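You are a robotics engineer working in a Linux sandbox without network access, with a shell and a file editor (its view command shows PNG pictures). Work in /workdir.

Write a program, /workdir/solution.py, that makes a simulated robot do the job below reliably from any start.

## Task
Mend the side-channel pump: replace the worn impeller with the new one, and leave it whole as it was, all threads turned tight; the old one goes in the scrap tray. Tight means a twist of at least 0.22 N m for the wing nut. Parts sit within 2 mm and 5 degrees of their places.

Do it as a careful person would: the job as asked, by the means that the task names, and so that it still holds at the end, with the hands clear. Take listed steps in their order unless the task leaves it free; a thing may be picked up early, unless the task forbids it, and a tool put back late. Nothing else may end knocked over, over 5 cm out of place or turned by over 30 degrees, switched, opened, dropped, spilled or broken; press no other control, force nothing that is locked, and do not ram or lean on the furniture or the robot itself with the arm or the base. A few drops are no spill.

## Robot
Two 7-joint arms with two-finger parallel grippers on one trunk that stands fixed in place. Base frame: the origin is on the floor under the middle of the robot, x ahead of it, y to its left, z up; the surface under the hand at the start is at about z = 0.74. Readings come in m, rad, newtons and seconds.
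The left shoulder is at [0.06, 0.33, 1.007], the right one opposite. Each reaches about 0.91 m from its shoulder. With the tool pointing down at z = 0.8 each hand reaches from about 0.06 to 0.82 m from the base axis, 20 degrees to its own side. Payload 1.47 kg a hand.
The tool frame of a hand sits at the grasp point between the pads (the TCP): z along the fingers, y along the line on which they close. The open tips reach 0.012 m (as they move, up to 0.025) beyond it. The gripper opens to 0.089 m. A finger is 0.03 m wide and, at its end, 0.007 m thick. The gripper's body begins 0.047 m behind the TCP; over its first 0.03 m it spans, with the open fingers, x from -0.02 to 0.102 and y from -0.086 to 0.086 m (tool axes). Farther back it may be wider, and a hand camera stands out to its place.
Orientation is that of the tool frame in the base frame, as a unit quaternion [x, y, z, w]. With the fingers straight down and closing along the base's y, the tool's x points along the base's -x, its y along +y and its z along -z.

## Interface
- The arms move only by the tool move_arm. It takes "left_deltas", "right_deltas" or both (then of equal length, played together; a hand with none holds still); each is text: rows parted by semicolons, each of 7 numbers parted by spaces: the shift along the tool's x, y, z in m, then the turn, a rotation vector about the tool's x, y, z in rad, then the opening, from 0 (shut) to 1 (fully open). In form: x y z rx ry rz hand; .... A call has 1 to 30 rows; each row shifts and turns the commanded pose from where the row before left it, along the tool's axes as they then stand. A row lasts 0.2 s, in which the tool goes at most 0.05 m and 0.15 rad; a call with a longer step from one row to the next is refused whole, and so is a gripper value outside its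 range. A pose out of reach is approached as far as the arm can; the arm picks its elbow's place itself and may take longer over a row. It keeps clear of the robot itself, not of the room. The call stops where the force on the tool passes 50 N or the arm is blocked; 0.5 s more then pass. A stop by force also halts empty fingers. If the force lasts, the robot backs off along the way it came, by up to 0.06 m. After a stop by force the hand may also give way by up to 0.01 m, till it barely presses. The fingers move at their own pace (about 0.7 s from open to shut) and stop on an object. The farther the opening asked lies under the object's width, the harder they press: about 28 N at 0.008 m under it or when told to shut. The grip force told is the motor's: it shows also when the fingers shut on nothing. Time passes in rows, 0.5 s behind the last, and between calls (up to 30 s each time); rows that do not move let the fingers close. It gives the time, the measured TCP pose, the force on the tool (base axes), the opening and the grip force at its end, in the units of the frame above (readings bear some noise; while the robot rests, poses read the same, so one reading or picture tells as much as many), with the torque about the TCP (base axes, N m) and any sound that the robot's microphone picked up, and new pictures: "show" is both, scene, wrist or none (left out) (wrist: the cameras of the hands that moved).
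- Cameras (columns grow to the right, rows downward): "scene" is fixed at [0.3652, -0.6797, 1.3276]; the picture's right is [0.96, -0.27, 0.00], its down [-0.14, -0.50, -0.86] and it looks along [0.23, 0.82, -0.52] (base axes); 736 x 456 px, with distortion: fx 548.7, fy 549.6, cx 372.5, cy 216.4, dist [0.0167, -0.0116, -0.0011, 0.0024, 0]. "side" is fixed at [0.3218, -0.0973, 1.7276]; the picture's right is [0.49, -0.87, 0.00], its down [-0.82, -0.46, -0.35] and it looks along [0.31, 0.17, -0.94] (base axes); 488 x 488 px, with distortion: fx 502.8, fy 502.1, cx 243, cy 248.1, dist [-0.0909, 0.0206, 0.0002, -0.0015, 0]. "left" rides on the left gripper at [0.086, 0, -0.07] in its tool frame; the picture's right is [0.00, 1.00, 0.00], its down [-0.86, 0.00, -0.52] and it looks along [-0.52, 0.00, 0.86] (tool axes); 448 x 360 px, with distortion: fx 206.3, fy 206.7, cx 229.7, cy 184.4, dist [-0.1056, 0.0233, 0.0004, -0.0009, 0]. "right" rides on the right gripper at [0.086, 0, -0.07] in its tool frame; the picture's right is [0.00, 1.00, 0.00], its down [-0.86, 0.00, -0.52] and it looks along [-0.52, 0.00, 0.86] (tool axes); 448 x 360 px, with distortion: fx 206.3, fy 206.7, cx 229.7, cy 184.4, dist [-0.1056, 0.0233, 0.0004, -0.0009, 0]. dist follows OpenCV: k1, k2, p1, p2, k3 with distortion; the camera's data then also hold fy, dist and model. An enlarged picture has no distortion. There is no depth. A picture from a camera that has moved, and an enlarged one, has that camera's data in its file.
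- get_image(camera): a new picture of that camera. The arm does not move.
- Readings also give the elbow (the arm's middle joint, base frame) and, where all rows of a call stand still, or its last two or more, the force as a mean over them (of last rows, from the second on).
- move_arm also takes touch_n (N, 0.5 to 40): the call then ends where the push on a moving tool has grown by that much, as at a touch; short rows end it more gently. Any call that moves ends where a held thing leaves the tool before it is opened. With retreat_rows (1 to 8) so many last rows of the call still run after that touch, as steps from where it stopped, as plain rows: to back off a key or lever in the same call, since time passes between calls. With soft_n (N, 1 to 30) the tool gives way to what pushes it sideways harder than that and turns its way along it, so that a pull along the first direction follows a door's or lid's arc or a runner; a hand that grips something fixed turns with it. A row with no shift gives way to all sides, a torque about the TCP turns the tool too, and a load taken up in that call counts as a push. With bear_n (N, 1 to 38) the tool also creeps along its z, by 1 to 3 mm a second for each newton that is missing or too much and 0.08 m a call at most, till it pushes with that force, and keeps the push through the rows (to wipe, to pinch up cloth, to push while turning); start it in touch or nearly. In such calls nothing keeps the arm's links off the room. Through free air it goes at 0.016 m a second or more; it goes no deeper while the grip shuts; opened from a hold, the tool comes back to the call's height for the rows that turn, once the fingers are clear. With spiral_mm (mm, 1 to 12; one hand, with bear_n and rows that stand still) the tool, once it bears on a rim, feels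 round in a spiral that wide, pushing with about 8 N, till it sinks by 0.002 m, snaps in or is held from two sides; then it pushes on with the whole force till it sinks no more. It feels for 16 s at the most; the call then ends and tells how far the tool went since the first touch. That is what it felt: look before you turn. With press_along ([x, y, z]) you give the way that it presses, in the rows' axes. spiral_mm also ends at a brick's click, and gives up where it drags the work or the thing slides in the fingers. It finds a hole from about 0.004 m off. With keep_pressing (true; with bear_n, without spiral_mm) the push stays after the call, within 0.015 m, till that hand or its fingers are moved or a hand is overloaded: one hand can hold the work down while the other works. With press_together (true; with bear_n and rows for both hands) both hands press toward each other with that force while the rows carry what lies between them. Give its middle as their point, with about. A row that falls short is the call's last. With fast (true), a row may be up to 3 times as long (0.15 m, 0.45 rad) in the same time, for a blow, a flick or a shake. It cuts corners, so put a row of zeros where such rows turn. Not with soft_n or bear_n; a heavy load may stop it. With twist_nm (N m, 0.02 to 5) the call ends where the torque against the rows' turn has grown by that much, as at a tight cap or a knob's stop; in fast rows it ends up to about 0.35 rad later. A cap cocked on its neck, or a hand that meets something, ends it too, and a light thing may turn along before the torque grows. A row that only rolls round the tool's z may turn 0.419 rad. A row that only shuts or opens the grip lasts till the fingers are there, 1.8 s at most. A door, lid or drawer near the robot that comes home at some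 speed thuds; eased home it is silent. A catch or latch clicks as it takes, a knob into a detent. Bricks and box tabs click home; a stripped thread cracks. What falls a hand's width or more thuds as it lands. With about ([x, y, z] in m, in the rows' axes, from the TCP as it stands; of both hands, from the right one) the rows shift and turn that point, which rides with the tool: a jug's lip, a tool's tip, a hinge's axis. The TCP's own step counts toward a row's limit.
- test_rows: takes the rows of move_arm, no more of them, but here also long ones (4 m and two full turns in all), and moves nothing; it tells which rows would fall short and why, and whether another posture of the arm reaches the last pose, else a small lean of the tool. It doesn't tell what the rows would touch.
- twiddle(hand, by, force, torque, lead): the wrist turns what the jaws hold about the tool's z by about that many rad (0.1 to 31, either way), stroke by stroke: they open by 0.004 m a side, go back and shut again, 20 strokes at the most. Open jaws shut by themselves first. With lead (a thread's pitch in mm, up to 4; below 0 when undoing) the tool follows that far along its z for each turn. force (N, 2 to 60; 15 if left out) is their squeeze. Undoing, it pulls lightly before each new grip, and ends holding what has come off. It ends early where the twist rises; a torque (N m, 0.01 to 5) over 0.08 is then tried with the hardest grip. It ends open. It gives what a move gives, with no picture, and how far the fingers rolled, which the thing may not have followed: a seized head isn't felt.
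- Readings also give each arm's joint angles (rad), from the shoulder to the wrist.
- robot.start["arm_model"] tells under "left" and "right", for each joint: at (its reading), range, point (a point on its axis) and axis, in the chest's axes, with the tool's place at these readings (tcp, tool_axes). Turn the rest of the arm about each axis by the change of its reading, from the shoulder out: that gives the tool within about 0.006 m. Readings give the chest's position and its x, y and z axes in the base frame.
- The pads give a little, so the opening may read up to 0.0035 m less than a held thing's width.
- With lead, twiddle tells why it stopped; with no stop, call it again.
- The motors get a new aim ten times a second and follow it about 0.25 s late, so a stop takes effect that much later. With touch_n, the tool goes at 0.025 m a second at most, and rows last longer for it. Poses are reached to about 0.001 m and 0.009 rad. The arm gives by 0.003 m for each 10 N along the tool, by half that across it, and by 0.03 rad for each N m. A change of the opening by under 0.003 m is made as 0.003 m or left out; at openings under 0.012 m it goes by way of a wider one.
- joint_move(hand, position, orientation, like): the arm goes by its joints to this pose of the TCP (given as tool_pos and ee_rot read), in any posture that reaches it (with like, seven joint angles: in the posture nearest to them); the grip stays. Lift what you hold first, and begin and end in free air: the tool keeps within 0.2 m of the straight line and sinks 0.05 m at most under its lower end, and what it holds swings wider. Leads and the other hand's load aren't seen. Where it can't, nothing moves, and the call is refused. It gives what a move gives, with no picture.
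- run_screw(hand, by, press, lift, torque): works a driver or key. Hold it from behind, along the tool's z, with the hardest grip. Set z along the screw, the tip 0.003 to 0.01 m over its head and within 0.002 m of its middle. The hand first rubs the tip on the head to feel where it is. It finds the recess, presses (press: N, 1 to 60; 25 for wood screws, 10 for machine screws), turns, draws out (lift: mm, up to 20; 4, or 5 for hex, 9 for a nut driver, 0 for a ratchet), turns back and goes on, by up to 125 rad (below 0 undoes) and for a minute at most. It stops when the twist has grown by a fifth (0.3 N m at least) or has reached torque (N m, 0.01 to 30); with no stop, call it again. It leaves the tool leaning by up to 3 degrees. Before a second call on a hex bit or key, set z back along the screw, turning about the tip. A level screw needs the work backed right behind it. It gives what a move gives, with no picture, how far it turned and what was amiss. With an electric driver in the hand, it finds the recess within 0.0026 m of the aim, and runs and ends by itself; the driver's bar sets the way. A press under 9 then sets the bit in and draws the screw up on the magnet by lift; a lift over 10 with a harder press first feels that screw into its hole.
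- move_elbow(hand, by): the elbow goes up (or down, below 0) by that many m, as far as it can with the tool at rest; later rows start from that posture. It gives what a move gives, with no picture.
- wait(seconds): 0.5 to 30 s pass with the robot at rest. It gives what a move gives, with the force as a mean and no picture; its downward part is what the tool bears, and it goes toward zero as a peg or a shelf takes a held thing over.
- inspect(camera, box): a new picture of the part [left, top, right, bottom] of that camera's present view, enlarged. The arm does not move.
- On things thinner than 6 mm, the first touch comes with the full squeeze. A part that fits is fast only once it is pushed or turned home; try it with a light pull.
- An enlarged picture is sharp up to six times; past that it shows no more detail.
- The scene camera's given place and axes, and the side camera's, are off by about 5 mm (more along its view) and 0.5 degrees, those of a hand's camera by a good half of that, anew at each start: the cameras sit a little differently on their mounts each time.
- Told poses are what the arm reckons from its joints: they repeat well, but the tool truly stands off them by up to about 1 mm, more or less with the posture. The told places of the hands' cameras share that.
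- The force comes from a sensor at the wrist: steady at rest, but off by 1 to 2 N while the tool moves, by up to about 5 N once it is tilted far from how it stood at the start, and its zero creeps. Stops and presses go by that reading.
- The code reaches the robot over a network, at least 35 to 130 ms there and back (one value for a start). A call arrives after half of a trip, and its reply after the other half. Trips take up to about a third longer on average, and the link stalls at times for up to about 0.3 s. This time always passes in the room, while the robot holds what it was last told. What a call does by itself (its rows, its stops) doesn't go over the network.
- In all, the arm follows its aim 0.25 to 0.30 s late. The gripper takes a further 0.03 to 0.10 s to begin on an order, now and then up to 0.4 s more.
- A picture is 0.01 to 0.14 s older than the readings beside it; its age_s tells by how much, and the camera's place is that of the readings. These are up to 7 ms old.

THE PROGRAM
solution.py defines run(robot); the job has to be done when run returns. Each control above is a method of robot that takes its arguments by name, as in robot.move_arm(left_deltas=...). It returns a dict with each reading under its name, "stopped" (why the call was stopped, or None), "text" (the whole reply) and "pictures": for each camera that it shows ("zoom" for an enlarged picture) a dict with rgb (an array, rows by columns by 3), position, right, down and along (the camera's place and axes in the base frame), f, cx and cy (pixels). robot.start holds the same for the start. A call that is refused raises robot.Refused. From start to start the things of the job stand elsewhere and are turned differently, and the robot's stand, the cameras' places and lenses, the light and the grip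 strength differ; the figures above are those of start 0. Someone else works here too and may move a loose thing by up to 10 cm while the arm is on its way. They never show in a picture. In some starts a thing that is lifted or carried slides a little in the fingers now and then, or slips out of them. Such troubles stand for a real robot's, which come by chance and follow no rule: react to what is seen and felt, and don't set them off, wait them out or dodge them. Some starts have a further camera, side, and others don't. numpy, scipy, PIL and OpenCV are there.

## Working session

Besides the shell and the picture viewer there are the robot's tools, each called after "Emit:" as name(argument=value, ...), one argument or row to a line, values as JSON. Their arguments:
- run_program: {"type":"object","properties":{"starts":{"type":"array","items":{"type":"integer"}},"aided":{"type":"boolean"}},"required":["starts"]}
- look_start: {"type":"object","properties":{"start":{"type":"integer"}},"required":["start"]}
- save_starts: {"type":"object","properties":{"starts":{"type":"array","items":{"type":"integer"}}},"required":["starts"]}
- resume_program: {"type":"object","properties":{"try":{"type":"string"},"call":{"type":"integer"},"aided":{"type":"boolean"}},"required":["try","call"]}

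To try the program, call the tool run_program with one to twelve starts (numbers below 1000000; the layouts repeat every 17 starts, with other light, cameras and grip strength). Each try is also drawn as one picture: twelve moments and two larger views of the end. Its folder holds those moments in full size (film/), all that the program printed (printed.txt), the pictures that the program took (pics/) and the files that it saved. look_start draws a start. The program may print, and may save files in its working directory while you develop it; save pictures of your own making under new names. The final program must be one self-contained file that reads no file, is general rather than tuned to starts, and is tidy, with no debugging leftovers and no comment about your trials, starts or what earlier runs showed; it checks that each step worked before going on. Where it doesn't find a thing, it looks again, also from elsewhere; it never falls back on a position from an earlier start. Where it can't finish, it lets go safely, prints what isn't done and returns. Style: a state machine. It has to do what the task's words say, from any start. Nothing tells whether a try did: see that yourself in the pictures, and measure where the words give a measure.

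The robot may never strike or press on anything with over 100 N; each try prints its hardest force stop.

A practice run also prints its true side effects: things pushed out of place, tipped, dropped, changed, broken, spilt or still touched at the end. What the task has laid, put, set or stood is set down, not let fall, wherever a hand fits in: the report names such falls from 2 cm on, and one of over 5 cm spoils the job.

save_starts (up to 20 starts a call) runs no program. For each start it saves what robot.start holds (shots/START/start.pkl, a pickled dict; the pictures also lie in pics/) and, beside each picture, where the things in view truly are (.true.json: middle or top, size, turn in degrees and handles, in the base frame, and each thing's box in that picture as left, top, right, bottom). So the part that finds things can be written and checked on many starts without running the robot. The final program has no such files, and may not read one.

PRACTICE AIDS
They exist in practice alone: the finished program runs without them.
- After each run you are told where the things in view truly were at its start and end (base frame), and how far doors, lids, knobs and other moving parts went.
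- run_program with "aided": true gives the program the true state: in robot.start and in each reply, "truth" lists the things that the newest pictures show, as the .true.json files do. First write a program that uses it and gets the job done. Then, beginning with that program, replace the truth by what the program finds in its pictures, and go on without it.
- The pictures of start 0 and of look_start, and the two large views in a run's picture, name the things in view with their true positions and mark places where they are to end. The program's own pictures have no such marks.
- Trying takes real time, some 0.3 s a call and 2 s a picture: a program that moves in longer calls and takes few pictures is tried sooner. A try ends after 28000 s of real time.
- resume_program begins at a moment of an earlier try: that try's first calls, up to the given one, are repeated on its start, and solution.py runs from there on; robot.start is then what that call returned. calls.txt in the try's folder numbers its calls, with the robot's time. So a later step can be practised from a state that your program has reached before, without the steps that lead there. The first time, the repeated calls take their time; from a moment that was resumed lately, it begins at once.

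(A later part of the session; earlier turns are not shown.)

```bash
cd /workdir && wc -l src/*.py dev/tail.py solution.py && cat build.sh && cat src/a_head.py src/b_shapes.py
```

```text
    89 src/a_head.py
   160 src/b_shapes.py
   189 src/c_view.py
   203 src/d_hand.py
   298 src/e_bench.py
   402 src/f_job.py
    62 dev/tail.py
  1403 solution.py
  2806 total
#!/bin/bash
# ./build.sh [extra dev files...]
cd /workdir; cat src/[a-z]_*.py "$@" > solution.py; python -m py_compile solution.py && wc -l solution.py
"""Replace the impeller of the side-channel pump.

The parts are found by fitting their shapes to the edges in the wrist cameras' pictures. A state
machine takes the pump apart, scraps the worn impeller, and builds the pump up with the new one.
Poses are 4 x 4 matrices; a part's origin is the middle of its foot, with z along its axis.
"""
import enum
import functools
import math

import cv2
import numpy as np
from scipy.optimize import least_squares
from scipy.spatial import ConvexHull
from scipy.spatial.transform import Rotation

MM = 0.001
DEG = math.pi / 180
BENCH = 0.74
UP = np.array([0.0, 0.0, 1.0])


# ---------------------------------------------------------------- poses

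def pose(position=(0, 0, 0), turn=(0, 0, 0)):
    """Pose from a position and a rotation vector."""
    matrix = np.eye(4)
    matrix[:3, :3] = cv2.Rodrigues(np.array(turn, float))[0]
    matrix[:3, 3] = position
    return matrix


def level(position=(0, 0, 0), yaw=0.0):
    return pose(position, (0, 0, yaw))


def lifted(matrix, height):
    return pose((0, 0, height)) @ matrix


def nudged(matrix, step):
    """Shift a pose and turn it about its own origin, both along the outer frame's axes."""
    moved = pose(turn=step[3:]) @ matrix
    moved[:3, 3] = matrix[:3, 3] + step[:3]
    return moved


def inverse(matrix):
    return np.linalg.inv(matrix)


def apply(matrix, points):
    return np.asarray(points, float) @ matrix[:3, :3].T + matrix[:3, 3]


def turn_between(start, end):
    """Rotation vector from one pose to another, in the first one's axes."""
    return Rotation.from_matrix(start[:3, :3].T @ end[:3, :3]).as_rotvec()


def heading(matrix):
    """Yaw of a part, or of a tool that points down, taken from its y axis."""
    return math.atan2(-matrix[0, 1], matrix[1, 1])


def pointing(position, yaw, lean=(0, 0, 0)):
    """Pose of a tool that points down at this yaw and is then leant by a rotation vector."""
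    return pose(position, lean) @ level(yaw=yaw) @ pose(turn=(0, math.pi, 0))


def yaw_and_lean(tool):
    axis = np.cross(-UP, tool[:3, 2])
    lean = axis * math.atan2(np.linalg.norm(axis), -tool[2, 2]) / max(np.linalg.norm(axis), 1e-9)
    return heading(pose(turn=-lean) @ tool), lean


def tilt(matrix):
    return math.acos(np.clip(matrix[2, 2], -1, 1))


def wrapped(angle, period=2 * math.pi):
    return (angle + period / 2) % period - period / 2


def apart(first, second):
    """Horizontal distance between two poses."""
    return float(np.linalg.norm(first[:2, 3] - second[:2, 3]))


# ---------------------------------------------------------------- shapes

class Shape:
    """A body made of convex solids, with the rims of its holes. Both are given as points in mm."""

    def __init__(self, solids, rims=(), spacing=2.5):
        self.solids = [np.asarray(solid, float) * MM for solid in solids]
        self.planes = []
        lines = []
        for solid in self.solids:
            hull = ConvexHull(solid)
            self.planes.append(np.unique(hull.equations.round(6), axis=0))
            for face, neighbours in enumerate(hull.neighbors):
                for other in neighbours[neighbours > face]:
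                    ends = solid[np.intersect1d(hull.simplices[face], hull.simplices[other])]
                    normals = hull.equations[[face, other], :3]
                    if normals[0] @ normals[1] < 0.9999:
                        lines.append((*ends, *normals, normals[0] @ normals[1] < 0.85))
        for points, facing in rims:
            points = np.asarray(points, float) * MM
            lines += [(a, b, facing * UP, facing * UP, True)
                      for a, b in zip(points, np.roll(points, 1, axis=0))]
        samples = []
        for a, b, left, right, sharp in lines:
            length = np.linalg.norm(b - a)
            count = max(1, round(length / (spacing * MM)))
            samples += [(a + (b - a) * (i + 0.5) / count, (b - a) / length, left, right, sharp)
                        for i in range(count)]
        self.points, self.tangents, self.left, self.right, self.sharp = map(np.array, zip(*samples))
        self.corners = np.vstack(self.solids)
        self.core = np.vstack([0.4 * solid.mean(0) + 0.6 * solid for solid in self.solids])
        self.middle = (self.corners.min(0) + self.corners.max(0)) / 2
        self.radius = float(np.linalg.norm(self.corners - self.middle, axis=1).max())

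    def hides(self, points, eye):
        """Which of the points this shape hides from the eye (all in the shape's frame)."""
        hidden = np.zeros(len(points), bool)
        for planes in self.planes:
            height = points @ planes[:, :3].T + planes[:, 3] + 0.15 * MM
            slope = (eye - points) @ planes[:, :3].T
            crossing = -height / np.where(np.abs(slope) < 1e-12, 1e-12, slope)
            enters = np.where(slope < 0, crossing, 0).max(1)
            leaves = np.where(slope >= 0, crossing, 1).min(1)
            hidden |= np.maximum(enters, 0) < np.minimum(leaves, 1)
        return hidden

    def edges(self, at, eye, screens, most=None):
        """Points and tangents of the edges that are seen from the eye."""
        own_eye = apply(inverse(at), eye)
        sight = own_eye - self.points
        left, right = (sight * self.left).sum(1) > 0, (sight * self.right).sum(1) > 0
        index = np.flatnonzero((left != right) | (self.sharp & left))
        if most and len(index) > most:
            index = np.random.default_rng(0).choice(index, most, replace=False)
        index = index[~self.hides(self.points[index], own_eye)]
        index = index[in_sight(apply(at, self.points[index]), eye, screens)]
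        return self.points[index], self.tangents[index]

    def clearance(self, points):
        """A lower bound of each point's distance from the shape, below zero inside it."""
        return np.min([(points @ planes[:, :3].T + planes[:, 3]).max(1) for planes in self.planes], 0)


def in_sight(points, eye, screens):
    """Which of the points none of the screens, (shape, pose) pairs, hides from the eye."""
    seen = np.ones(len(points), bool)
    for shape, at in screens:
        seen &= ~shape.hides(apply(inverse(at), points), apply(inverse(at), eye))
    return seen


def ring(radius, z, y=0.0, sides=None):
    sides = sides or int(np.clip(4 * round(radius * 0.7), 16, 48))
    angles = np.arange(sides) * 2 * math.pi / sides
    return np.column_stack([radius * np.sin(angles), y + radius * np.cos(angles), np.full(sides, z)])


def lathed(profile, y=0.0, sides=None):
    """Solid of revolution from (radius, z) pairs."""
    sides = sides or len(ring(max(radius for radius, _ in profile), 0))
    return np.vstack([ring(radius, z, y, sides) for radius, z in profile])


def block(xs, ys, zs):
    return np.array([(x, y, z) for x in xs for y in ys for z in zs], float)


def flange(bottom, top):
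    """The two-eared outline that housing, plate and cover share."""
    return np.vstack([ring(radius, z, y, 36) for z in (bottom, top)
                      for radius, y in ((43, 0), (13, STUD_Y), (13, -STUD_Y))])


def stacked(*pieces):
    """Solids and rims of several (solids, rims, height) pieces, one above the other."""
    return ([solid + (0, 0, z) for solids, _, z in pieces for solid in solids],
            [(points + (0, 0, z), facing) for _, rims, z in pieces for points, facing in rims])


STUD_Y = 62.0
STUDS = (-STUD_Y, STUD_Y)
IMPELLER_Z, PLATE_Z, COVER_Z, NUT_Z, SHAFT_TOP, STUD_TOP = 30.5, 44.0, 49.0, 68.0, 53.0, 75.8
PITCH = 1.25 * MM

HOUSING = ([block((-63.4, 63.4), (-93.2, 93.2), (0, 10.7)), lathed([(41, 11), (41, 31.5)]), flange(31.5, 44),
            lathed([(11, -61), (11, -30)])[:, [2, 0, 1]] + (0, 0, 23.3),
            lathed([(11.8, -72), (11.8, -61)])[:, [2, 0, 1]] + (0, 0, 23.3)]
           + [lathed([(4, 44), (4, STUD_TOP - 1.2), (2.8, STUD_TOP)], y) for y in STUDS],
           [(ring(32.8, 44), 1)])
SHAFT = [lathed([(5.8, 30), (5.8, 50.7), (3.75, SHAFT_TOP)], sides=6)], []
PORT = np.array([(r * math.cos(a * DEG), r * math.sin(a * DEG), 5.2)
                 for r, way in ((24, 1), (31, -1)) for a in range(-28 * way, 29 * way, 8 * way)])
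PLATE = ([flange(0, 5.2), lathed([(21, 5.2), (21, 17), (19.6, 18.4)])],
         [(ring(13, 18.4), 1), (PORT, 1), (PORT * (-1, 1, 1), 1), (ring(13, 0), -1)]
         + [(ring(4.9, z, y), facing) for y in STUDS for z, facing in ((5.2, 1), (0, -1))])
COVER = ([flange(0, 7.6), lathed([(33, 7.6), (33, 17.5)]), lathed([(18, 17.5), (18, 37.1), (17.1, 38)])]
         + [lathed([(10.9, 7.6), (10.9, 18.3), (10.2, 19)], y) for y in STUDS],
         [(ring(11.8, 38), 1)]
         + [(ring(4.8, z, y), facing) for y in STUDS for z, facing in ((19, 1), (0, -1))])
IMPELLER = ([lathed([(17.8, 0), (17.8, 13.4)]), lathed([(12.05, 13.4), (12.05, 27.2), (11.2, 28)])]
            + [apply(level(yaw=k * 30 * DEG), block((17, 31.9), (-1.55, 1.55), (0, 13.4)))
               for k in range(12)],
            [(ring(6.1, 28, sides=6), 1), (ring(6.1, 0, sides=6), -1)])
WING = [(6.5, 3), (11.1, 3.9), (19, 11.8), (19.4, 17.8), (15.8, 20.8), (11, 19.2), (6, 10.8)]
NUT = ([lathed([(8.45, 0), (8.45, 9.3), (6.9, 10.7)])]
       + [np.array([(way * x, y, z) for x, z in WING for y in (-2, 2)]) for way in (1, -1)],
       [(ring(4.25, 10.7), 1), (ring(4.25, 0), -1)])
TRAY = ([block((-60, 60), (-70, 70), (0, 4))]
        + [block((way * 56, way * 60), (-70, 70), (0, 35)) for way in (1, -1)]
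        + [block((-60, 60), (way * 66, way * 70), (0, 35)) for way in (1, -1)], [])

CLOSED_PUMP = Shape(*stacked((*HOUSING, 0), (*PLATE, PLATE_Z), (*COVER, COVER_Z)))
OPEN_PUMP = Shape(*HOUSING)
SHAFT_SHAPE = Shape(*SHAFT, spacing=0.7)
PLATE_SHAPE = Shape(*PLATE)
COVER_SHAPE = Shape(*COVER)
IMPELLER_SHAPE = Shape(*IMPELLER, spacing=1.5)
BORE_SHAPE = Shape([lathed([(6.1, 27.9), (6.1, 28)], sides=6)], spacing=0.7)
NUT_SHAPE = Shape(*NUT, spacing=0.8)
TRAY_SHAPE = Shape(*TRAY, spacing=4)


def fingertip(opening):
    """How far the fingertips reach beyond the TCP at this opening."""
    return math.sqrt(0.055 ** 2 - (opening / 2 - 0.009) ** 2) - 0.030


@functools.lru_cache(maxsize=None)
def gripper_shape(opening):
    """Fingers, links, body and camera in the tool's frame."""
    inner, tip = opening / 2 / MM, fingertip(opening) / MM
    solids = [block((-20, 40), (-60, 60), (-150, -47)), block((60, 102), (-18, 18), (-100, -80))]
    for way in (1, -1):
        solids += [block((-15, 15), (way * inner, way * (inner + 7.5)), (tip - 45, tip)),
                   block((-15, 15), (way * inner, way * (inner + 15)), (tip - 45, tip - 15)),
                   np.vstack([block((-16, 16), (way * (inner + 2), way * (inner + 30)), (tip - 32,)),
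                              block((-16, 16), (way * 5, way * (inner + 42)), (-47,))])]
    return Shape(solids, spacing=6)
```

```bash
cd /workdir && cat src/c_view.py src/d_hand.py
```

```text
# ---------------------------------------------------------------- pictures and fitting

# Leeway of a fit: the spread that is expected of the three shifts and the three turns.
STANDING = (20 * MM, 20 * MM, 0.1 * MM, 0.1 * DEG, 0.1 * DEG, 20 * DEG)
LOOSE = (20 * MM, 20 * MM, 10 * MM, 10 * DEG, 10 * DEG, 20 * DEG)
ON_STUD = (0.1 * MM, 0.1 * MM, 5 * MM, 0.1 * DEG, 0.1 * DEG, 20 * DEG)
IN_JAWS = (1.5 * MM, 0.7 * MM, 2 * MM, 0.5 * DEG, 3 * DEG, 3 * DEG)
MOUNT = (3 * MM,) * 3 + (0.4 * DEG,) * 3
GOOD_MATCH = 0.45


class View:
    """A picture with its camera's pose and the things that stand in its way."""

    def __init__(self, picture, mount, screens, bench_tint=0.0):
        self.rgb = picture["rgb"]
        self.size = np.array(self.rgb.shape[1::-1])
        self.focal = np.array([picture["f"], picture.get("fy", picture["f"])])
        self.centre = np.array([picture["cx"], picture["cy"]])
        self.told = pose(picture["position"])
        self.told[:3, :3] = np.column_stack([picture["right"], picture["down"], picture["along"]])
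        self.screens = screens
        self.tone = cv2.GaussianBlur(np.sqrt(self.rgb.astype(np.float32) + 4), (0, 0), 0.8)
        self.faint = max(0.12, 2.2 * float(np.median(np.linalg.norm(np.diff(self.tone, axis=0), axis=2))))
        self.tint = 2 * np.log(self.tone[..., ::2] / self.tone[..., 1:2]) - bench_tint
        self.remount(mount)

    def remount(self, mount):
        """Correct the camera's told pose by a shift and a turn in its own axes."""
        self.camera = self.told @ pose(mount[:3], mount[3:])
        self.eye = self.camera[:3, 3]

    def project(self, points):
        seen = (np.atleast_2d(points) - self.eye) @ self.camera[:3, :3]
        return self.centre + self.focal * seen[:, :2] / np.maximum(seen[:, 2:], 1e-3)

    def on_plane(self, pixel, z):
        """The point at height z that a pixel shows."""
        ray = self.camera[:3, :3] @ [*((pixel - self.centre) / self.focal), 1]
        return self.eye + ray * (z - self.eye[2]) / min(ray[2], -0.05)

    def inside(self, pixels):
        return ((pixels >= 2) & (pixels < self.size - 3)).all(-1)

    def scale(self, point):
        """Pixels per metre at a point."""
        return self.focal[0] / max(0.01, (point - self.eye) @ self.camera[:3, 2])

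    def tints_at(self, points):
        """Red and blue against green, less the bench's, at those points that are in the picture."""
        pixels = self.project(points)
        columns, rows = np.round(pixels[self.inside(pixels) & in_sight(points, self.eye, self.screens)]).T
        return self.tint[rows.astype(int), columns.astype(int)]

    def shows_bare_bench(self, points):
        tints = self.tints_at(points)
        return len(tints) == len(points) and np.linalg.norm(tints, axis=1).max() < 0.16

    def patches(self, thing):
        """Pixels in the middle of the patches that have the thing's colour, the clearest first."""
        mask = thing.has_tint(self.tint).astype(np.float32)
        width = 0.5 * thing.shape.radius * self.scale(self.on_plane(self.centre, BENCH))
        response = cv2.GaussianBlur(mask, (0, 0), width) - cv2.GaussianBlur(mask, (0, 0), 2.5 * width)
        peaks = (response == cv2.dilate(response, np.ones((round(3 * width),) * 2))) & (response > 0.03)
        return np.argwhere(peaks)[np.argsort(-response[peaks])][:, ::-1]

    def outline(self, shape, at, most=None):
        """The shape's edge points in this picture: own coordinates, pixels, normals in the picture."""
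        points, tangents = shape.edges(at, self.eye, self.screens, most)
        pixels = self.project(apply(at, points))
        along = self.project(apply(at, points + 1e-4 * tangents)) - pixels
        normals = along[:, ::-1] * (1, -1) / (np.linalg.norm(along, axis=1, keepdims=True) + 1e-9)
        inside = self.inside(pixels)
        return points[inside], pixels[inside], normals[inside]

    def nearest_edges(self, pixels, normals, reach):
        """Offset to the best edge across each normal, and how clear that edge is (0 to 1)."""
        if not len(pixels):
            return np.zeros(0), np.zeros(0)
        offsets = np.arange(-reach - 0.25, reach + 0.26, 0.25)
        grid = pixels[:, None] + normals[:, None] * offsets[:, None]

        def slope(way):
            ahead, behind = (cv2.remap(self.tone, (grid + half * way[:, None]).astype(np.float32), None,
                                       cv2.INTER_LINEAR, borderMode=cv2.BORDER_REPLICATE) for half in (0.5, -0.5))
            return np.linalg.norm(ahead - behind, axis=2)

        across, along = slope(normals), slope(normals[:, ::-1] * (1, -1))
        peak = (across[:, 1:-1] >= across[:, 2:]) & (across[:, 1:-1] > across[:, :-2])
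        strength = (across * np.clip(2 - 3.5 * along / (across + 1e-6), 0, 1))[:, 1:-1] * peak
        best = (np.sqrt(strength) * np.exp(-(offsets[1:-1] / reach) ** 2)).argmax(1)
        index = np.arange(len(best)), best + 1
        aligned = np.clip(2 - 3.5 * along[index] / (across[index] + 1e-6), 0, 1)
        return offsets[best + 1], np.clip(strength[index[0], best] / self.faint - 0.6, 0, 1) * aligned

    def match(self, shape, at):
        """The share of the shape's visible edges that the picture shows."""
        _, pixels, normals = self.outline(shape, at)
        if len(pixels) < 25:
            return 0.0
        slack = max(1.0, 0.3 * MM * self.scale(at[:3, 3]))
        offsets, clear = self.nearest_edges(pixels, normals, 2 * slack)
        return float(np.mean(clear * np.exp(-0.5 * (offsets / slack) ** 2)))

    def likeness(self, thing, at):
        """The match of a thing's edges, or zero if what lies there has another colour."""
        tints = self.tints_at(apply(at, thing.shape.core))
        return self.match(thing.shape, at) if len(tints) and thing.has_tint(tints).mean() > 0.3 else 0.0

    def sweep(self, shape, guesses, span, keep=3):
        """Slide each guessed pose over the picture, up to `span` away, and return the best places."""
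        scale = self.scale(apply(guesses[0], shape.middle))
        shrink = min(1.0, 45 / (shape.radius * scale))
        small = cv2.resize(self.tone, None, fx=shrink, fy=shrink, interpolation=cv2.INTER_AREA)
        across, down = (cv2.Sobel(small, cv2.CV_32F, *order) / 8 for order in ((1, 0), (0, 1)))
        xx, yy, xy = (across ** 2).sum(2), (down ** 2).sum(2), (across * down).sum(2)
        strength, direction = np.sqrt(xx + yy), 0.5 * np.arctan2(2 * xy, xx - yy)
        clear = np.clip(strength / max(0.15, 3 * float(np.median(strength))) - 0.3, 0, 1)
        reach, bins = max(2, round(span * scale * shrink)), 12
        maps = [cv2.dilate(clear * np.cos(direction - k * math.pi / bins) ** 8, np.ones((3, 3)))
                for k in range(bins)]
        maps = [np.pad(cv2.GaussianBlur(response, (0, 0), 0.8), reach + 1) for response in maps]
        found = []
        for guess in guesses:
            _, pixels, normals = self.outline(shape, guess, most=350)
            total = np.zeros((2 * reach + 1, 2 * reach + 1), np.float32)
            kinds = np.round(np.arctan2(normals[:, 1], normals[:, 0]) * bins / math.pi).astype(int) % bins
            for (u, v), kind in zip(np.round((pixels + 0.5) * shrink + 0.5).astype(int), kinds):
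                total += maps[kind][v:v + 2 * reach + 1, u:u + 2 * reach + 1]
            _, best, _, peak = cv2.minMaxLoc(total)
            old = apply(guess, shape.middle)
            new = self.on_plane(self.project(old)[0] + (np.array(peak) - reach) / shrink, old[2])
            found.append((best / (len(pixels) + 10), pose(new - old) @ guess))
        return [at for _, at in sorted(found, key=lambda pair: -pair[0])[:keep]]

    def best_fit(self, shape, guesses, span, leeway):
        fits = [fit([self], shape, guess, leeway) for guess in self.sweep(shape, guesses, span)]
        return max(fits, key=lambda at: self.match(shape, at))


def edge_pairs(view, shape, at, reach):
    """Points of the shape's edges, with the pixel, the normal and the weight of each one's match."""
    points, pixels, normals = view.outline(shape, at)
    offsets, clear = view.nearest_edges(pixels, normals, reach)
    return view, points, pixels + normals * offsets[:, None], normals, np.sqrt(clear)


def solve(placed, x, pairs, noise):
    """The x, in units of its leeway, at which the pose placed(x) agrees best with the edge pairs."""
    weights = np.concatenate([pair[4] for pair in pairs])

    def errors(x):
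        at = placed(x)
        misses = np.concatenate([((view.project(apply(at, points)) - pixels) * normals).sum(1)
                                 for view, points, pixels, normals, _ in pairs])
        return np.concatenate([0.3 * weights * np.sign(misses) * np.sqrt(np.log1p((misses / noise) ** 2)), x])

    return least_squares(errors, x, method="lm", ftol=1e-4, max_nfev=12 * len(x)).x


def fit(views, shape, at, leeway, frame=np.eye(4), reaches=(8, 5, 3, 2, 1.5)):
    """Move a pose, within a leeway along the frame's axes, until the shape's edges lie on the pictures'."""
    start, x = inverse(frame) @ at, np.zeros(6)

    def placed(x):
        return frame @ nudged(start, x * leeway)

    for reach in reaches:
        x = solve(placed, x, [edge_pairs(view, shape, placed(x), reach) for view in views], 0.35 * reach)
    return placed(x)


def fit_mount(views, shape, poses):
    """The camera's mount, and the pose of a standing shape, from where each view alone puts it."""
    x = np.zeros(12)

    def placed(x):
        for view in views:
            view.remount(x[6:] * MOUNT)
        return nudged(poses[0], x[:6] * STANDING)

    pairs = [edge_pairs(view, shape, at, 2) for view, at in zip(views, poses)]
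    for noise in (20, 4):
        x = solve(placed, x, pairs, noise)
    for reach in (4, 3, 2, 1.5, 1.5):
        x = solve(placed, x, [edge_pairs(view, shape, placed(x), reach) for view in views], 0.35 * reach)
    return x[6:] * MOUNT, placed(x)


# ---------------------------------------------------------------- the hands

FULL_OPENING = 0.089
TRAVEL_Z = BENCH + 0.137
# A hand's wind is its roll against the arm's plane: 0 with the camera toward the shoulder. The
# wrist can't roll through that place, so all turns stay between these two winds.
LEAST_WIND, MOST_WIND = 20 * DEG, 340 * DEG
EASY_WIND = 35 * DEG
ARM_LENGTH = 0.641
NO_TURN = (0, 0, 0)


class Trouble(Exception):
    """A step didn't work out."""


class Hand:
    """One arm with its gripper and camera. Every move is reckoned from the measured pose."""

    def __init__(self, robot, side):
        self.robot, self.side = robot, side
        self.sign = 1 if side == "left" else -1
        self.shoulder = np.array([0.06, 0.33 * self.sign, 1.007])
        self.reading = robot.get_image(camera=side)
        self.lens = self.reading["pictures"][side]
        self.mount = np.zeros(6)
        self.camera = inverse(self.tool) @ View(self.lens, self.mount, []).camera
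        self.bench_tint = None
        self.jaws = FULL_OPENING
        self.part = None
        self.held = None

    def read(self, name):
        return np.array(self.reading[f"{self.side}_{name}"])

    @property
    def tool(self):
        return pose(self.read("tool_pos"), Rotation.from_quat(self.read("ee_rot")).as_rotvec())

    @property
    def opening(self):
        return float(self.read("gripper_width"))

    @property
    def force(self):
        return self.read("mean force" if f"{self.side}_mean force" in self.reading else "ft_force")

    def twist(self, samples):
        """The mean torque about the vertical over some readings at rest."""
        torques = []
        for _ in range(samples):
            self.reading = self.robot.wait(seconds=0.5)
            torques.append(self.read("wrist_torque")[2])
        return float(np.mean(torques))

    # ---- reach

    def bearing(self, position):
        return math.atan2(position[1] - self.shoulder[1], position[0] - self.shoulder[0])

    def wind(self, tool):
        return self.sign * (yaw_and_lean(tool)[0] - self.bearing(tool[:3, 3])) % (2 * math.pi)

    def wound(self):
        """The present wind, told from its twin a full turn away by the wrist's own angle."""
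        wrist = self.read("joint angles")[6] + math.pi
        return wrist + wrapped(self.wind(self.tool) - wrist)

    def over(self, position, z=TRAVEL_Z, wind=EASY_WIND):
        """The tool pose that points down over a place."""
        return pointing((*position[:2], z), self.bearing(position) + self.sign * wind)

    def reaches(self, tool):
        axis = tool[:3, 2]
        back = tool[:3, 3] - 0.247 * axis - self.shoulder
        outward = back - axis * (back @ axis)
        return np.linalg.norm(back - 0.076 * outward / np.linalg.norm(outward)) <= ARM_LENGTH

    def leant_out(self, tool):
        """The pose, leant outward about its point as far as the arm needs to reach it."""
        bearing = self.bearing(tool[:3, 3])
        for angle in np.arange(0, 41) * DEG:
            leant = nudged(tool, angle * np.array([0, 0, 0, math.sin(bearing), -math.cos(bearing), 0]))
            if self.reaches(leant):
                return leant
        raise Trouble(f"a place is out of the {self.side} hand's reach")

    # ---- rows

    def row(self, shift=(0, 0, 0), turn=NO_TURN):
        return (*shift, *turn, min(1.0, self.jaws / FULL_OPENING))

    def rows_along(self, poses):
        return [self.row((inverse(a) @ b)[:3, 3], turn_between(a, b)) for a, b in zip(poses, poses[1:])]

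    def rows_to(self, goal, step):
        """Rows of a straight move to a pose, rolling the way that the wrist can go."""
        start = self.tool
        (yaw, lean), (end_yaw, end_lean) = yaw_and_lean(start), yaw_and_lean(goal)
        shift, turn = goal[:3, 3] - start[:3, 3], wrapped(end_yaw - yaw)
        if abs(turn) > 5 * DEG or np.linalg.norm(shift) > 0.05:
            turn = (self.sign * (self.wind(goal) - self.wound())
                    + self.bearing(goal[:3, 3]) - self.bearing(start[:3, 3]))
        swing = abs(turn) + np.linalg.norm(end_lean - lean)
        count = max(1, math.ceil(np.linalg.norm(shift) / step), math.ceil(swing / 0.145))
        return self.rows_along([pointing(start[:3, 3] + t * shift, yaw + t * turn, lean + t * (end_lean - lean))
                                for t in np.linspace(0, 1, count + 1)])

    def rows_to_roll(self, angle, advance=0.0, step=0.4):
        count = max(1, math.ceil(abs(angle) / step))
        return [self.row((0, 0, advance / count), (0, 0, angle / count))] * count

    def play(self, rows, **options):
        """Run the rows, and tell whether a touch or twist that was asked for ended them."""
        for first in range(0, len(rows), 30):
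            text = "; ".join(" ".join(f"{value:.6f}" for value in row) for row in rows[first:first + 30])
            self.reading = self.robot.move_arm(**{f"{self.side}_deltas": text}, **options)
            stopped = self.reading["stopped"] or ""
            if self.part and ("left the tool" in stopped or self.opening < 0.5 * self.part.width):
                raise Trouble(f"the {self.let_go().name} slipped out of the fingers")
            if "asked" in stopped:
                return True
            if stopped:
                raise Trouble(stopped)
        return False

    # ---- moves

    def move(self, goal, step=0.045, **options):
        touched = self.play(self.rows_to(goal, step), **options)
        if not touched and not options and np.linalg.norm(self.tool[:3, 3] - goal[:3, 3]) > 0.01:
            raise Trouble(f"the {self.side} arm fell short of its aim")
        return touched

    def shift(self, vector):
        """Shift the arm's aim, also where something holds the tool back, and come to rest."""
        self.play([self.row(self.tool[:3, :3].T @ vector), self.row(), self.row()])

    def settle(self, goal):
        """Move to a pose, and take out what the joints' friction leaves."""
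        self.move(goal, 0.02)
        for _ in range(4):
            error = inverse(self.tool) @ goal
            turn = turn_between(self.tool, goal)
            if np.abs(error[:3, 3] / (1, 1, 4)).max() < 0.3 * MM and np.abs(turn).max() < 0.35 * DEG:
                break
            self.play([self.row(0.7 * error[:3, 3], 0.7 * turn)])

    def travel(self, goal, jaws=None):
        """Go to a pose, or over it, at a height that clears everything on the bench."""
        step = 0.03 if self.part else 0.045
        if self.tool[2, 3] < TRAVEL_Z - 0.01:
            self.move(self.leant_out(lifted(self.tool, TRAVEL_Z - self.tool[2, 3])), step)
        self.jaws = jaws or self.jaws
        self.move(self.leant_out(lifted(goal, max(0.0, TRAVEL_Z - goal[2, 3]))), step)

    def take_posture(self, goal):
        """Go by the joints to a pose, with the elbow up and the wrist in the arm's plane."""
        like = [-self.sign * self.bearing(goal[:3, 3]), 0.5, 0, 1.6, 0, 1.1, self.wind(goal) - math.pi]
        self.reading = self.robot.joint_move(
            hand=self.side, position=goal[:3, 3].tolist(),
            orientation=Rotation.from_matrix(goal[:3, :3]).as_quat().tolist(), like=like)

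    def set_jaws(self, opening):
        self.jaws = opening
        self.play([self.row()])

    def askew(self):
        """The angle between the held part's axis and the fingers."""
        return math.pi - tilt(self.held)

    def let_go(self):
        """Note that the held part has left the hand where it is now."""
        part, self.part = self.part, None
        part.at = self.tool @ self.held
        return part

    # ---- pictures

    def look(self, centre=None, radius=None, past_part=False):
        """An enlarged picture of a ball round a point, or one of the camera's whole view."""
        size = np.array(self.lens["rgb"].shape[1::-1])
        box = np.array([(0, 0), size])
        if centre is not None:
            seen = apply(inverse(self.tool @ self.camera), centre)
            flat = seen[:2] / max(seen[2], 0.01)
            k1, k2 = self.lens["dist"][:2]
            bend = 1 + k1 * min(flat @ flat, 2) + k2 * min(flat @ flat, 2) ** 2
            pixel = np.clip((self.lens["cx"], self.lens["cy"]) + self.lens["f"] * bend * flat, 0, size)
            half = size / size[1] * max(30, self.lens["f"] * radius / max(seen[2], 0.01))
            box = np.clip([pixel - half, pixel + half], 0, size)
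        picture = self.robot.inspect(camera=self.side, box=[int(edge) for edge in box.flat])["pictures"]["zoom"]
        screens = [(gripper_shape(round(self.opening, 3)), self.tool)]
        if past_part:
            screens.append((self.part.shape, self.tool @ self.held))
        if self.bench_tint is None and centre is None:
            tint = View(picture, self.mount, screens).tint
            self.bench_tint = np.median(tint[:len(tint) // 2].reshape(-1, 2), axis=0)
        if self.bench_tint is None:
            self.look()
        return View(picture, self.mount, screens, self.bench_tint)
```

```bash
cd /workdir && cat src/e_bench.py
```

```text
# ---------------------------------------------------------------- the things on the bench

class Thing:
    """Something on the bench, with the pose in which it was last seen or left."""

    def __init__(self, name, shape, period, tint, tint_spread):
        self.name, self.shape, self.period = name, shape, period * DEG
        self.tint, self.tint_spread = np.array(tint), np.array(tint_spread)
        self.at = None

    def has_tint(self, tints):
        return np.linalg.norm((tints - self.tint) / self.tint_spread, axis=-1) < 1

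    def turns(self, at):
        """The pose at all the turns about its own axis that look different."""
        return [at @ level(yaw=yaw) for yaw in np.arange(0, self.period - 1e-6, 6 * DEG)]

    def seen_at(self, at):
        """Note a pose, as the one of its look-alikes that is turned least from the last."""
        if self.at is not None:
            alikes = [at @ level(yaw=yaw) for yaw in np.arange(0, 2 * math.pi - 1e-6, self.period)]
            at = min(alikes, key=lambda alike: np.linalg.norm(turn_between(self.at, alike)))
        self.at = at


class Part(Thing):
    """A part of the pump. It is gripped by a round boss `width` across, with the fingertips at the
    height `tips` over its foot. In the pump its foot meets a stud or the shaft at the height `entry`.
    """

    def __init__(self, *thing, width, tips, entry, grip_yaws=range(0, 360, 10)):
        super().__init__(*thing)
        self.width, self.tips, self.entry = width * MM, tips * MM, BENCH + entry * MM
        self.grip_yaws = [yaw * DEG for yaw in grip_yaws]
        self.seat = None

    def grasps(self):
        """Tool poses in the part's frame."""
        return [pointing((0, 0, self.tips + fingertip(self.width)), yaw) for yaw in self.grip_yaws]

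    def in_line(self, at):
        """Whether a pose is on the axis of the part's seat."""
        return self.seat is not None and apart(at, self.seat) < 2 * MM and tilt(at) < 4 * DEG

    def seated(self):
        return self.in_line(self.at) and abs(self.at[2, 3] - self.seat[2, 3]) < 1.5 * MM


class Bench:
    """The two hands and the things they work on: finding, taking and putting down."""

    def __init__(self, robot):
        self.hands = [Hand(robot, "left"), Hand(robot, "right")]
        self.worker = self.chosen = self.hands[0]
        orange, grey = ((0.80, -0.92), (0.25, 0.40)), ((0.25, 0.03), (0.15, 0.18))
        self.pump = Thing("pump", CLOSED_PUMP, 360, *orange)
        self.tray = Thing("scrap tray", TRAY_SHAPE, 180, (1.30, -0.07), (0.50, 0.25))
        self.cover = Part("cover", COVER_SHAPE, 180, *orange, width=36, tips=21.5, entry=STUD_TOP)
        self.plate = Part("port plate", PLATE_SHAPE, 180, *grey, width=42, tips=8, entry=STUD_TOP)
        hub = dict(width=24, tips=16, entry=SHAFT_TOP)
        self.worn = Part("worn impeller", IMPELLER_SHAPE, 60, (0.46, -0.18), (0.20, 0.22), **hub)
        self.new = Part("new impeller", IMPELLER_SHAPE, 60, (0.46, -0.83), (0.20, 0.38), **hub)
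        self.nuts = [Part("wing nut", NUT_SHAPE, 180, *grey, width=17, tips=2.5, entry=STUD_TOP,
                          grip_yaws=(0, 180)) for _ in STUDS]
        self.things = [self.pump, self.tray, self.cover, self.plate, self.worn, self.new, *self.nuts]
        self.overviews = []

    # ---- sharing the work

    @staticmethod
    def rest_pose(hand):
        return hand.over((0.42, 0.36 * hand.sign), BENCH + 0.27)

    def rest(self, hand):
        if np.linalg.norm(hand.tool[:3, 3] - self.rest_pose(hand)[:3, 3]) > 0.02:
            hand.travel(self.rest_pose(hand))

    def hand_for(self, place, z=TRAVEL_Z):
        """The hand for a place: the worker at the pump, else the chosen one if it reaches, else the nearer."""
        if self.pump.at is not None and np.linalg.norm(self.pump.at[:2, 3] - place[:2]) < 0.1:
            return self.worker
        if self.chosen.reaches(self.chosen.over(place, z)):
            return self.chosen
        return min(self.hands, key=lambda hand: np.linalg.norm(hand.shoulder[:2] - place[:2]))

    def use(self, hand):
        for other in self.hands:
            if other is not hand:
                self.rest(other)
        return hand

    def others(self, thing):
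        return [other for other in self.things if other is not thing and other.at is not None]

    # ---- finding

    def hover(self, place, z=TRAVEL_Z, wind=None):
        """Bring an empty, open hand over a place, rolled as little as it takes to see well."""
        hand = self.use(self.hand_for(place, z))
        if wind is None:
            wind = EASY_WIND if hand.wound() < math.pi else 2 * math.pi - EASY_WIND
        hand.travel(hand.over(place, z, wind), FULL_OPENING)
        return hand

    def floor_at(self, at):
        """The height of what carries a thing that stands beside the pump."""
        return BENCH + (4 * MM if self.in_tray(at) else 0)

    def in_tray(self, at):
        return self.tray.at is not None and (abs((inverse(self.tray.at) @ at)[:2, 3]) < (0.056, 0.066)).all()

    def is_another(self, thing, at):
        """Whether a pose is that of the other nut."""
        return any(apart(at, nut.at) < 0.008 for nut in self.others(thing) if thing in self.nuts and nut in self.nuts)

    def sight(self, thing, near):
        """Look closely for a thing near a pose. Note its pose and tell True if it is there."""
        middle = apply(near, thing.shape.middle)
        hand = self.hover(middle, max(TRAVEL_Z, middle[2] + 1.3 * thing.shape.radius))
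        view = hand.look(middle, thing.shape.radius + 0.015)
        at = view.best_fit(thing.shape, thing.turns(near), 0.02, LOOSE)
        if view.likeness(thing, at) < GOOD_MATCH or self.is_another(thing, at):
            return False
        floor = self.floor_at(at) if isinstance(thing, Part) else BENCH
        if tilt(at) < 4 * DEG and abs(at[2, 3] - floor) < 6 * MM:
            foot = view.on_plane(view.project(at[:3, 3])[0], floor)
            at = fit([view], thing.shape, level(foot, heading(at)), STANDING)
        thing.seen_at(at)
        return True

    def spots(self, thing, place):
        """From high over a place, the poses at which the thing seems to lie, the likeliest first."""
        hand = self.hover(place, BENCH + 0.23)
        overview = hand.look()
        self.overviews.append(overview)
        found = []
        for pixel in overview.patches(thing)[:5]:
            middle = overview.on_plane(pixel, BENCH + thing.shape.middle[2])
            if not (0.25 < middle[0] < 0.9 and abs(middle[1]) < 0.6):
                continue
            view = hand.look(middle, thing.shape.radius + 0.03)
            at = view.best_fit(thing.shape, thing.turns(level((*middle[:2], BENCH))), 0.035, STANDING)
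            found.append((view.likeness(thing, at), at))
            if found[-1][0] > GOOD_MATCH + 0.1 and not self.is_another(thing, at):
                break
        return [at for likeness, at in sorted(found, key=lambda pair: -pair[0]) if likeness > GOOD_MATCH - 0.12]

    def search(self, thing, start):
        """Poses at which the thing may lie, from one lookout after the other."""
        lookouts = [np.array([x, y]) for x in (0.45, 0.62) for y in (-0.25, 0.05, 0.35)]
        lookouts.sort(key=lambda place: np.linalg.norm(place - start[:2]))
        for place in [np.array([min(start[0], 0.62), start[1]]), *lookouts]:
            yield from self.spots(thing, place)

    def locate(self, thing):
        """Find a thing: where it was last, or else round about."""
        if thing.at is not None and self.sight(thing, thing.at):
            return
        start = self.worker.tool if thing.at is None else thing.at
        if not any(self.sight(thing, at) for at in self.search(thing, start[:3, 3])):
            raise Trouble(f"the {thing.name} wasn't found")

    def measure_in_hand(self, hand):
        """See how the held part lies in the fingers."""
        part, tool = hand.part, hand.tool
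        guess = tool @ hand.held
        view = hand.look(apply(guess, part.shape.middle), part.shape.radius + 0.004)
        at = fit([view], part.shape, guess, IN_JAWS, tool)
        if view.match(part.shape, at) < GOOD_MATCH + 0.1:
            swings = [tool @ nudged(hand.held, np.array([0, 0, slide * MM, 0, swing * DEG, spin * DEG]))
                      for slide in (0, 5) for swing in range(-24, 25, 8) for spin in (-10, 0, 10)]
            fits = [fit([view], part.shape, swing, IN_JAWS, tool) for swing in view.sweep(part.shape, swings, 0.01)]
            at = max([at, *fits], key=lambda at: view.match(part.shape, at))
        if part.shape is IMPELLER_SHAPE:
            at = max((at, at @ level(yaw=30 * DEG)), key=lambda at: view.match(BORE_SHAPE, at))
        if view.match(part.shape, at) < GOOD_MATCH - 0.1:
            return False
        hand.held = inverse(tool) @ at
        return True

    # ---- taking and putting down

    def crowding(self, tool, opening, part):
        """How badly the open gripper would close in on the bench and on other things."""
        points = apply(tool, gripper_shape(round(opening, 3)).points)
        gaps = [points[:, 2] - BENCH] + [other.shape.clearance(apply(inverse(other.at), points))
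                                         for other in self.others(part)]
        return sum(max(0.0, 8 - gap.min() / MM) ** 2 for gap in gaps)

    @staticmethod
    def strain(hand, tool):
        """How far a pose is from the easy ones, which keep the camera on the robot's side."""
        wind = hand.wind(tool)
        if not LEAST_WIND < wind < MOST_WIND:
            return 1000.0
        return abs(min(wind, 2 * math.pi - wind) - EASY_WIND)

    def take(self, part, goal=None):
        """Grip a part that has just been seen, in a way that also suits its goal, and lift it."""
        hand = self.use(self.hand_for(part.at[:3, 3]))
        opening = part.width + 0.020

        def cost(grasp):
            tool = part.at @ grasp
            return (self.strain(hand, tool) + (0 if goal is None else self.strain(hand, goal @ grasp))
                    + 0.15 * abs(hand.wind(tool) - hand.wound()) + 0.2 * self.crowding(tool, opening, part))

        upright = part.at @ min(part.grasps(), key=cost)
        tool = hand.leant_out(upright)
        tool = lifted(tool, 0.015 * np.linalg.norm(turn_between(upright, tool)))
        before = tool @ pose((0, 0, part.tips - 2 * part.shape.middle[2] - 0.008))
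        hand.travel(before, opening)
        hand.move(hand.leant_out(before), 0.03)
        if hand.move(tool, 0.005, touch_n=6) and hand.tool[2, 3] > tool[2, 3] + 3 * MM:
            hand.move(hand.leant_out(before))
            raise Trouble(f"the fingers met something on their way to the {part.name}")
        hand.set_jaws(0.0)
        if abs(hand.opening - part.width) > 4 * MM:
            hand.set_jaws(opening)
            raise Trouble(f"the fingers didn't close on the {part.name}")
        hand.part, hand.held = part, inverse(hand.tool) @ part.at
        hand.held[1, 3] = 0
        self.lift_off(hand)
        return hand

    @staticmethod
    def lift_off(hand):
        """Draw the held part straight up, off the studs or the shaft if it is on them."""
        part = hand.part
        foot = hand.tool @ hand.held
        if not part.in_line(foot):
            return
        goal = lifted(hand.tool, max(0.0, part.entry + 4 * MM - foot[2, 3]))
        for _ in range(4):
            if not hand.move(goal, 0.005, touch_n=15):
                return
            hand.shift(np.array([*np.clip(0.2 * MM * hand.force[:2], -MM, MM), -MM]))
            goal[:2, 3] = hand.tool[:2, 3]
        raise Trouble(f"the {part.name} sticks")

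    def free_spot(self, part, hands, avoid=()):
        """The bare piece of bench nearest to the pump that suits a part and these hands."""
        room = max(0.03, float(np.linalg.norm(part.shape.corners[:, :2], axis=1).max())) + 0.028
        spots = np.array([(x, y, BENCH + 0.005) for x in np.arange(0.36, 0.72, 0.015)
                          for y in np.arange(-0.3, 0.5, 0.015)])
        spots = spots[spots[:, 0] < self.pump.at[0, 3]]
        for other in self.others(part):
            spots = spots[other.shape.clearance(apply(inverse(other.at), spots)) > room]
        disc = np.vstack([ring(share * (room - 0.005), -0.005, sides=16) for share in (0.2, 0.5, 0.75, 1)])
        for spot in sorted(spots, key=lambda spot: np.linalg.norm(spot - self.pump.at[:3, 3] + (0.05, 0, 0))):
            if (all(hand.reaches(hand.over(spot, TRAVEL_Z + 0.08)) for hand in hands)
                    and all(np.linalg.norm(spot[:2] - place[:2]) > room for place in avoid)
                    and any(view.shows_bare_bench(spot + disc) for view in self.overviews)):
                return np.array([*spot[:2], BENCH])
        raise Trouble(f"no free place for the {part.name} was found")

    def standing(self, hand, place):
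        """The tool pose that stands the held part on a place."""
        wind = np.clip(hand.wound(), EASY_WIND, 2 * math.pi - EASY_WIND)
        yaw = hand.bearing(place) + hand.sign * wind - yaw_and_lean(inverse(hand.held))[0]
        upright = level(place, yaw) @ inverse(hand.held)
        tool = hand.leant_out(upright)
        return lifted(tool, place[2] - apply(tool @ hand.held, hand.part.shape.corners)[:, 2].min())

    def set_down(self, hand, place):
        """Lower the held part onto a place and let it go; tell False if something is in the way."""
        part = hand.part
        tool = self.standing(hand, place)
        hand.travel(tool)
        hand.move(hand.leant_out(lifted(tool, 0.042)), 0.02)
        hand.move(lifted(tool, -0.008), 0.005, touch_n=3)
        if hand.tool[2, 3] > tool[2, 3] + 0.010:
            return False
        hand.let_go()
        part.at = level((*part.at[:2, 3], place[2]), heading(part.at))
        hand.set_jaws(part.width + 0.020)
        return True

    def park(self, hand, hands=None):
        """Put the held part down on a free piece of the bench."""
        tried = []
        while len(tried) < 4:
            tried.append(self.free_spot(hand.part, hands or [hand], tried))
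            if self.set_down(hand, tried[-1]):
                return
        raise Trouble(f"the {hand.part.name} couldn't be put down")

    def bring(self, part, hand, goal=None):
        """Get a part that has just been seen into this hand, passing it over the bench if need be."""
        self.chosen = hand
        holder = self.take(part, goal if self.hand_for(part.at[:3, 3]) is hand else None)
        if holder is not hand or hand.askew() > 5 * DEG:
            self.park(holder, [holder, hand])
            self.locate(part)
            if self.take(part, goal) is not hand:
                raise Trouble(f"the {part.name} lies beyond the {hand.side} hand")
```

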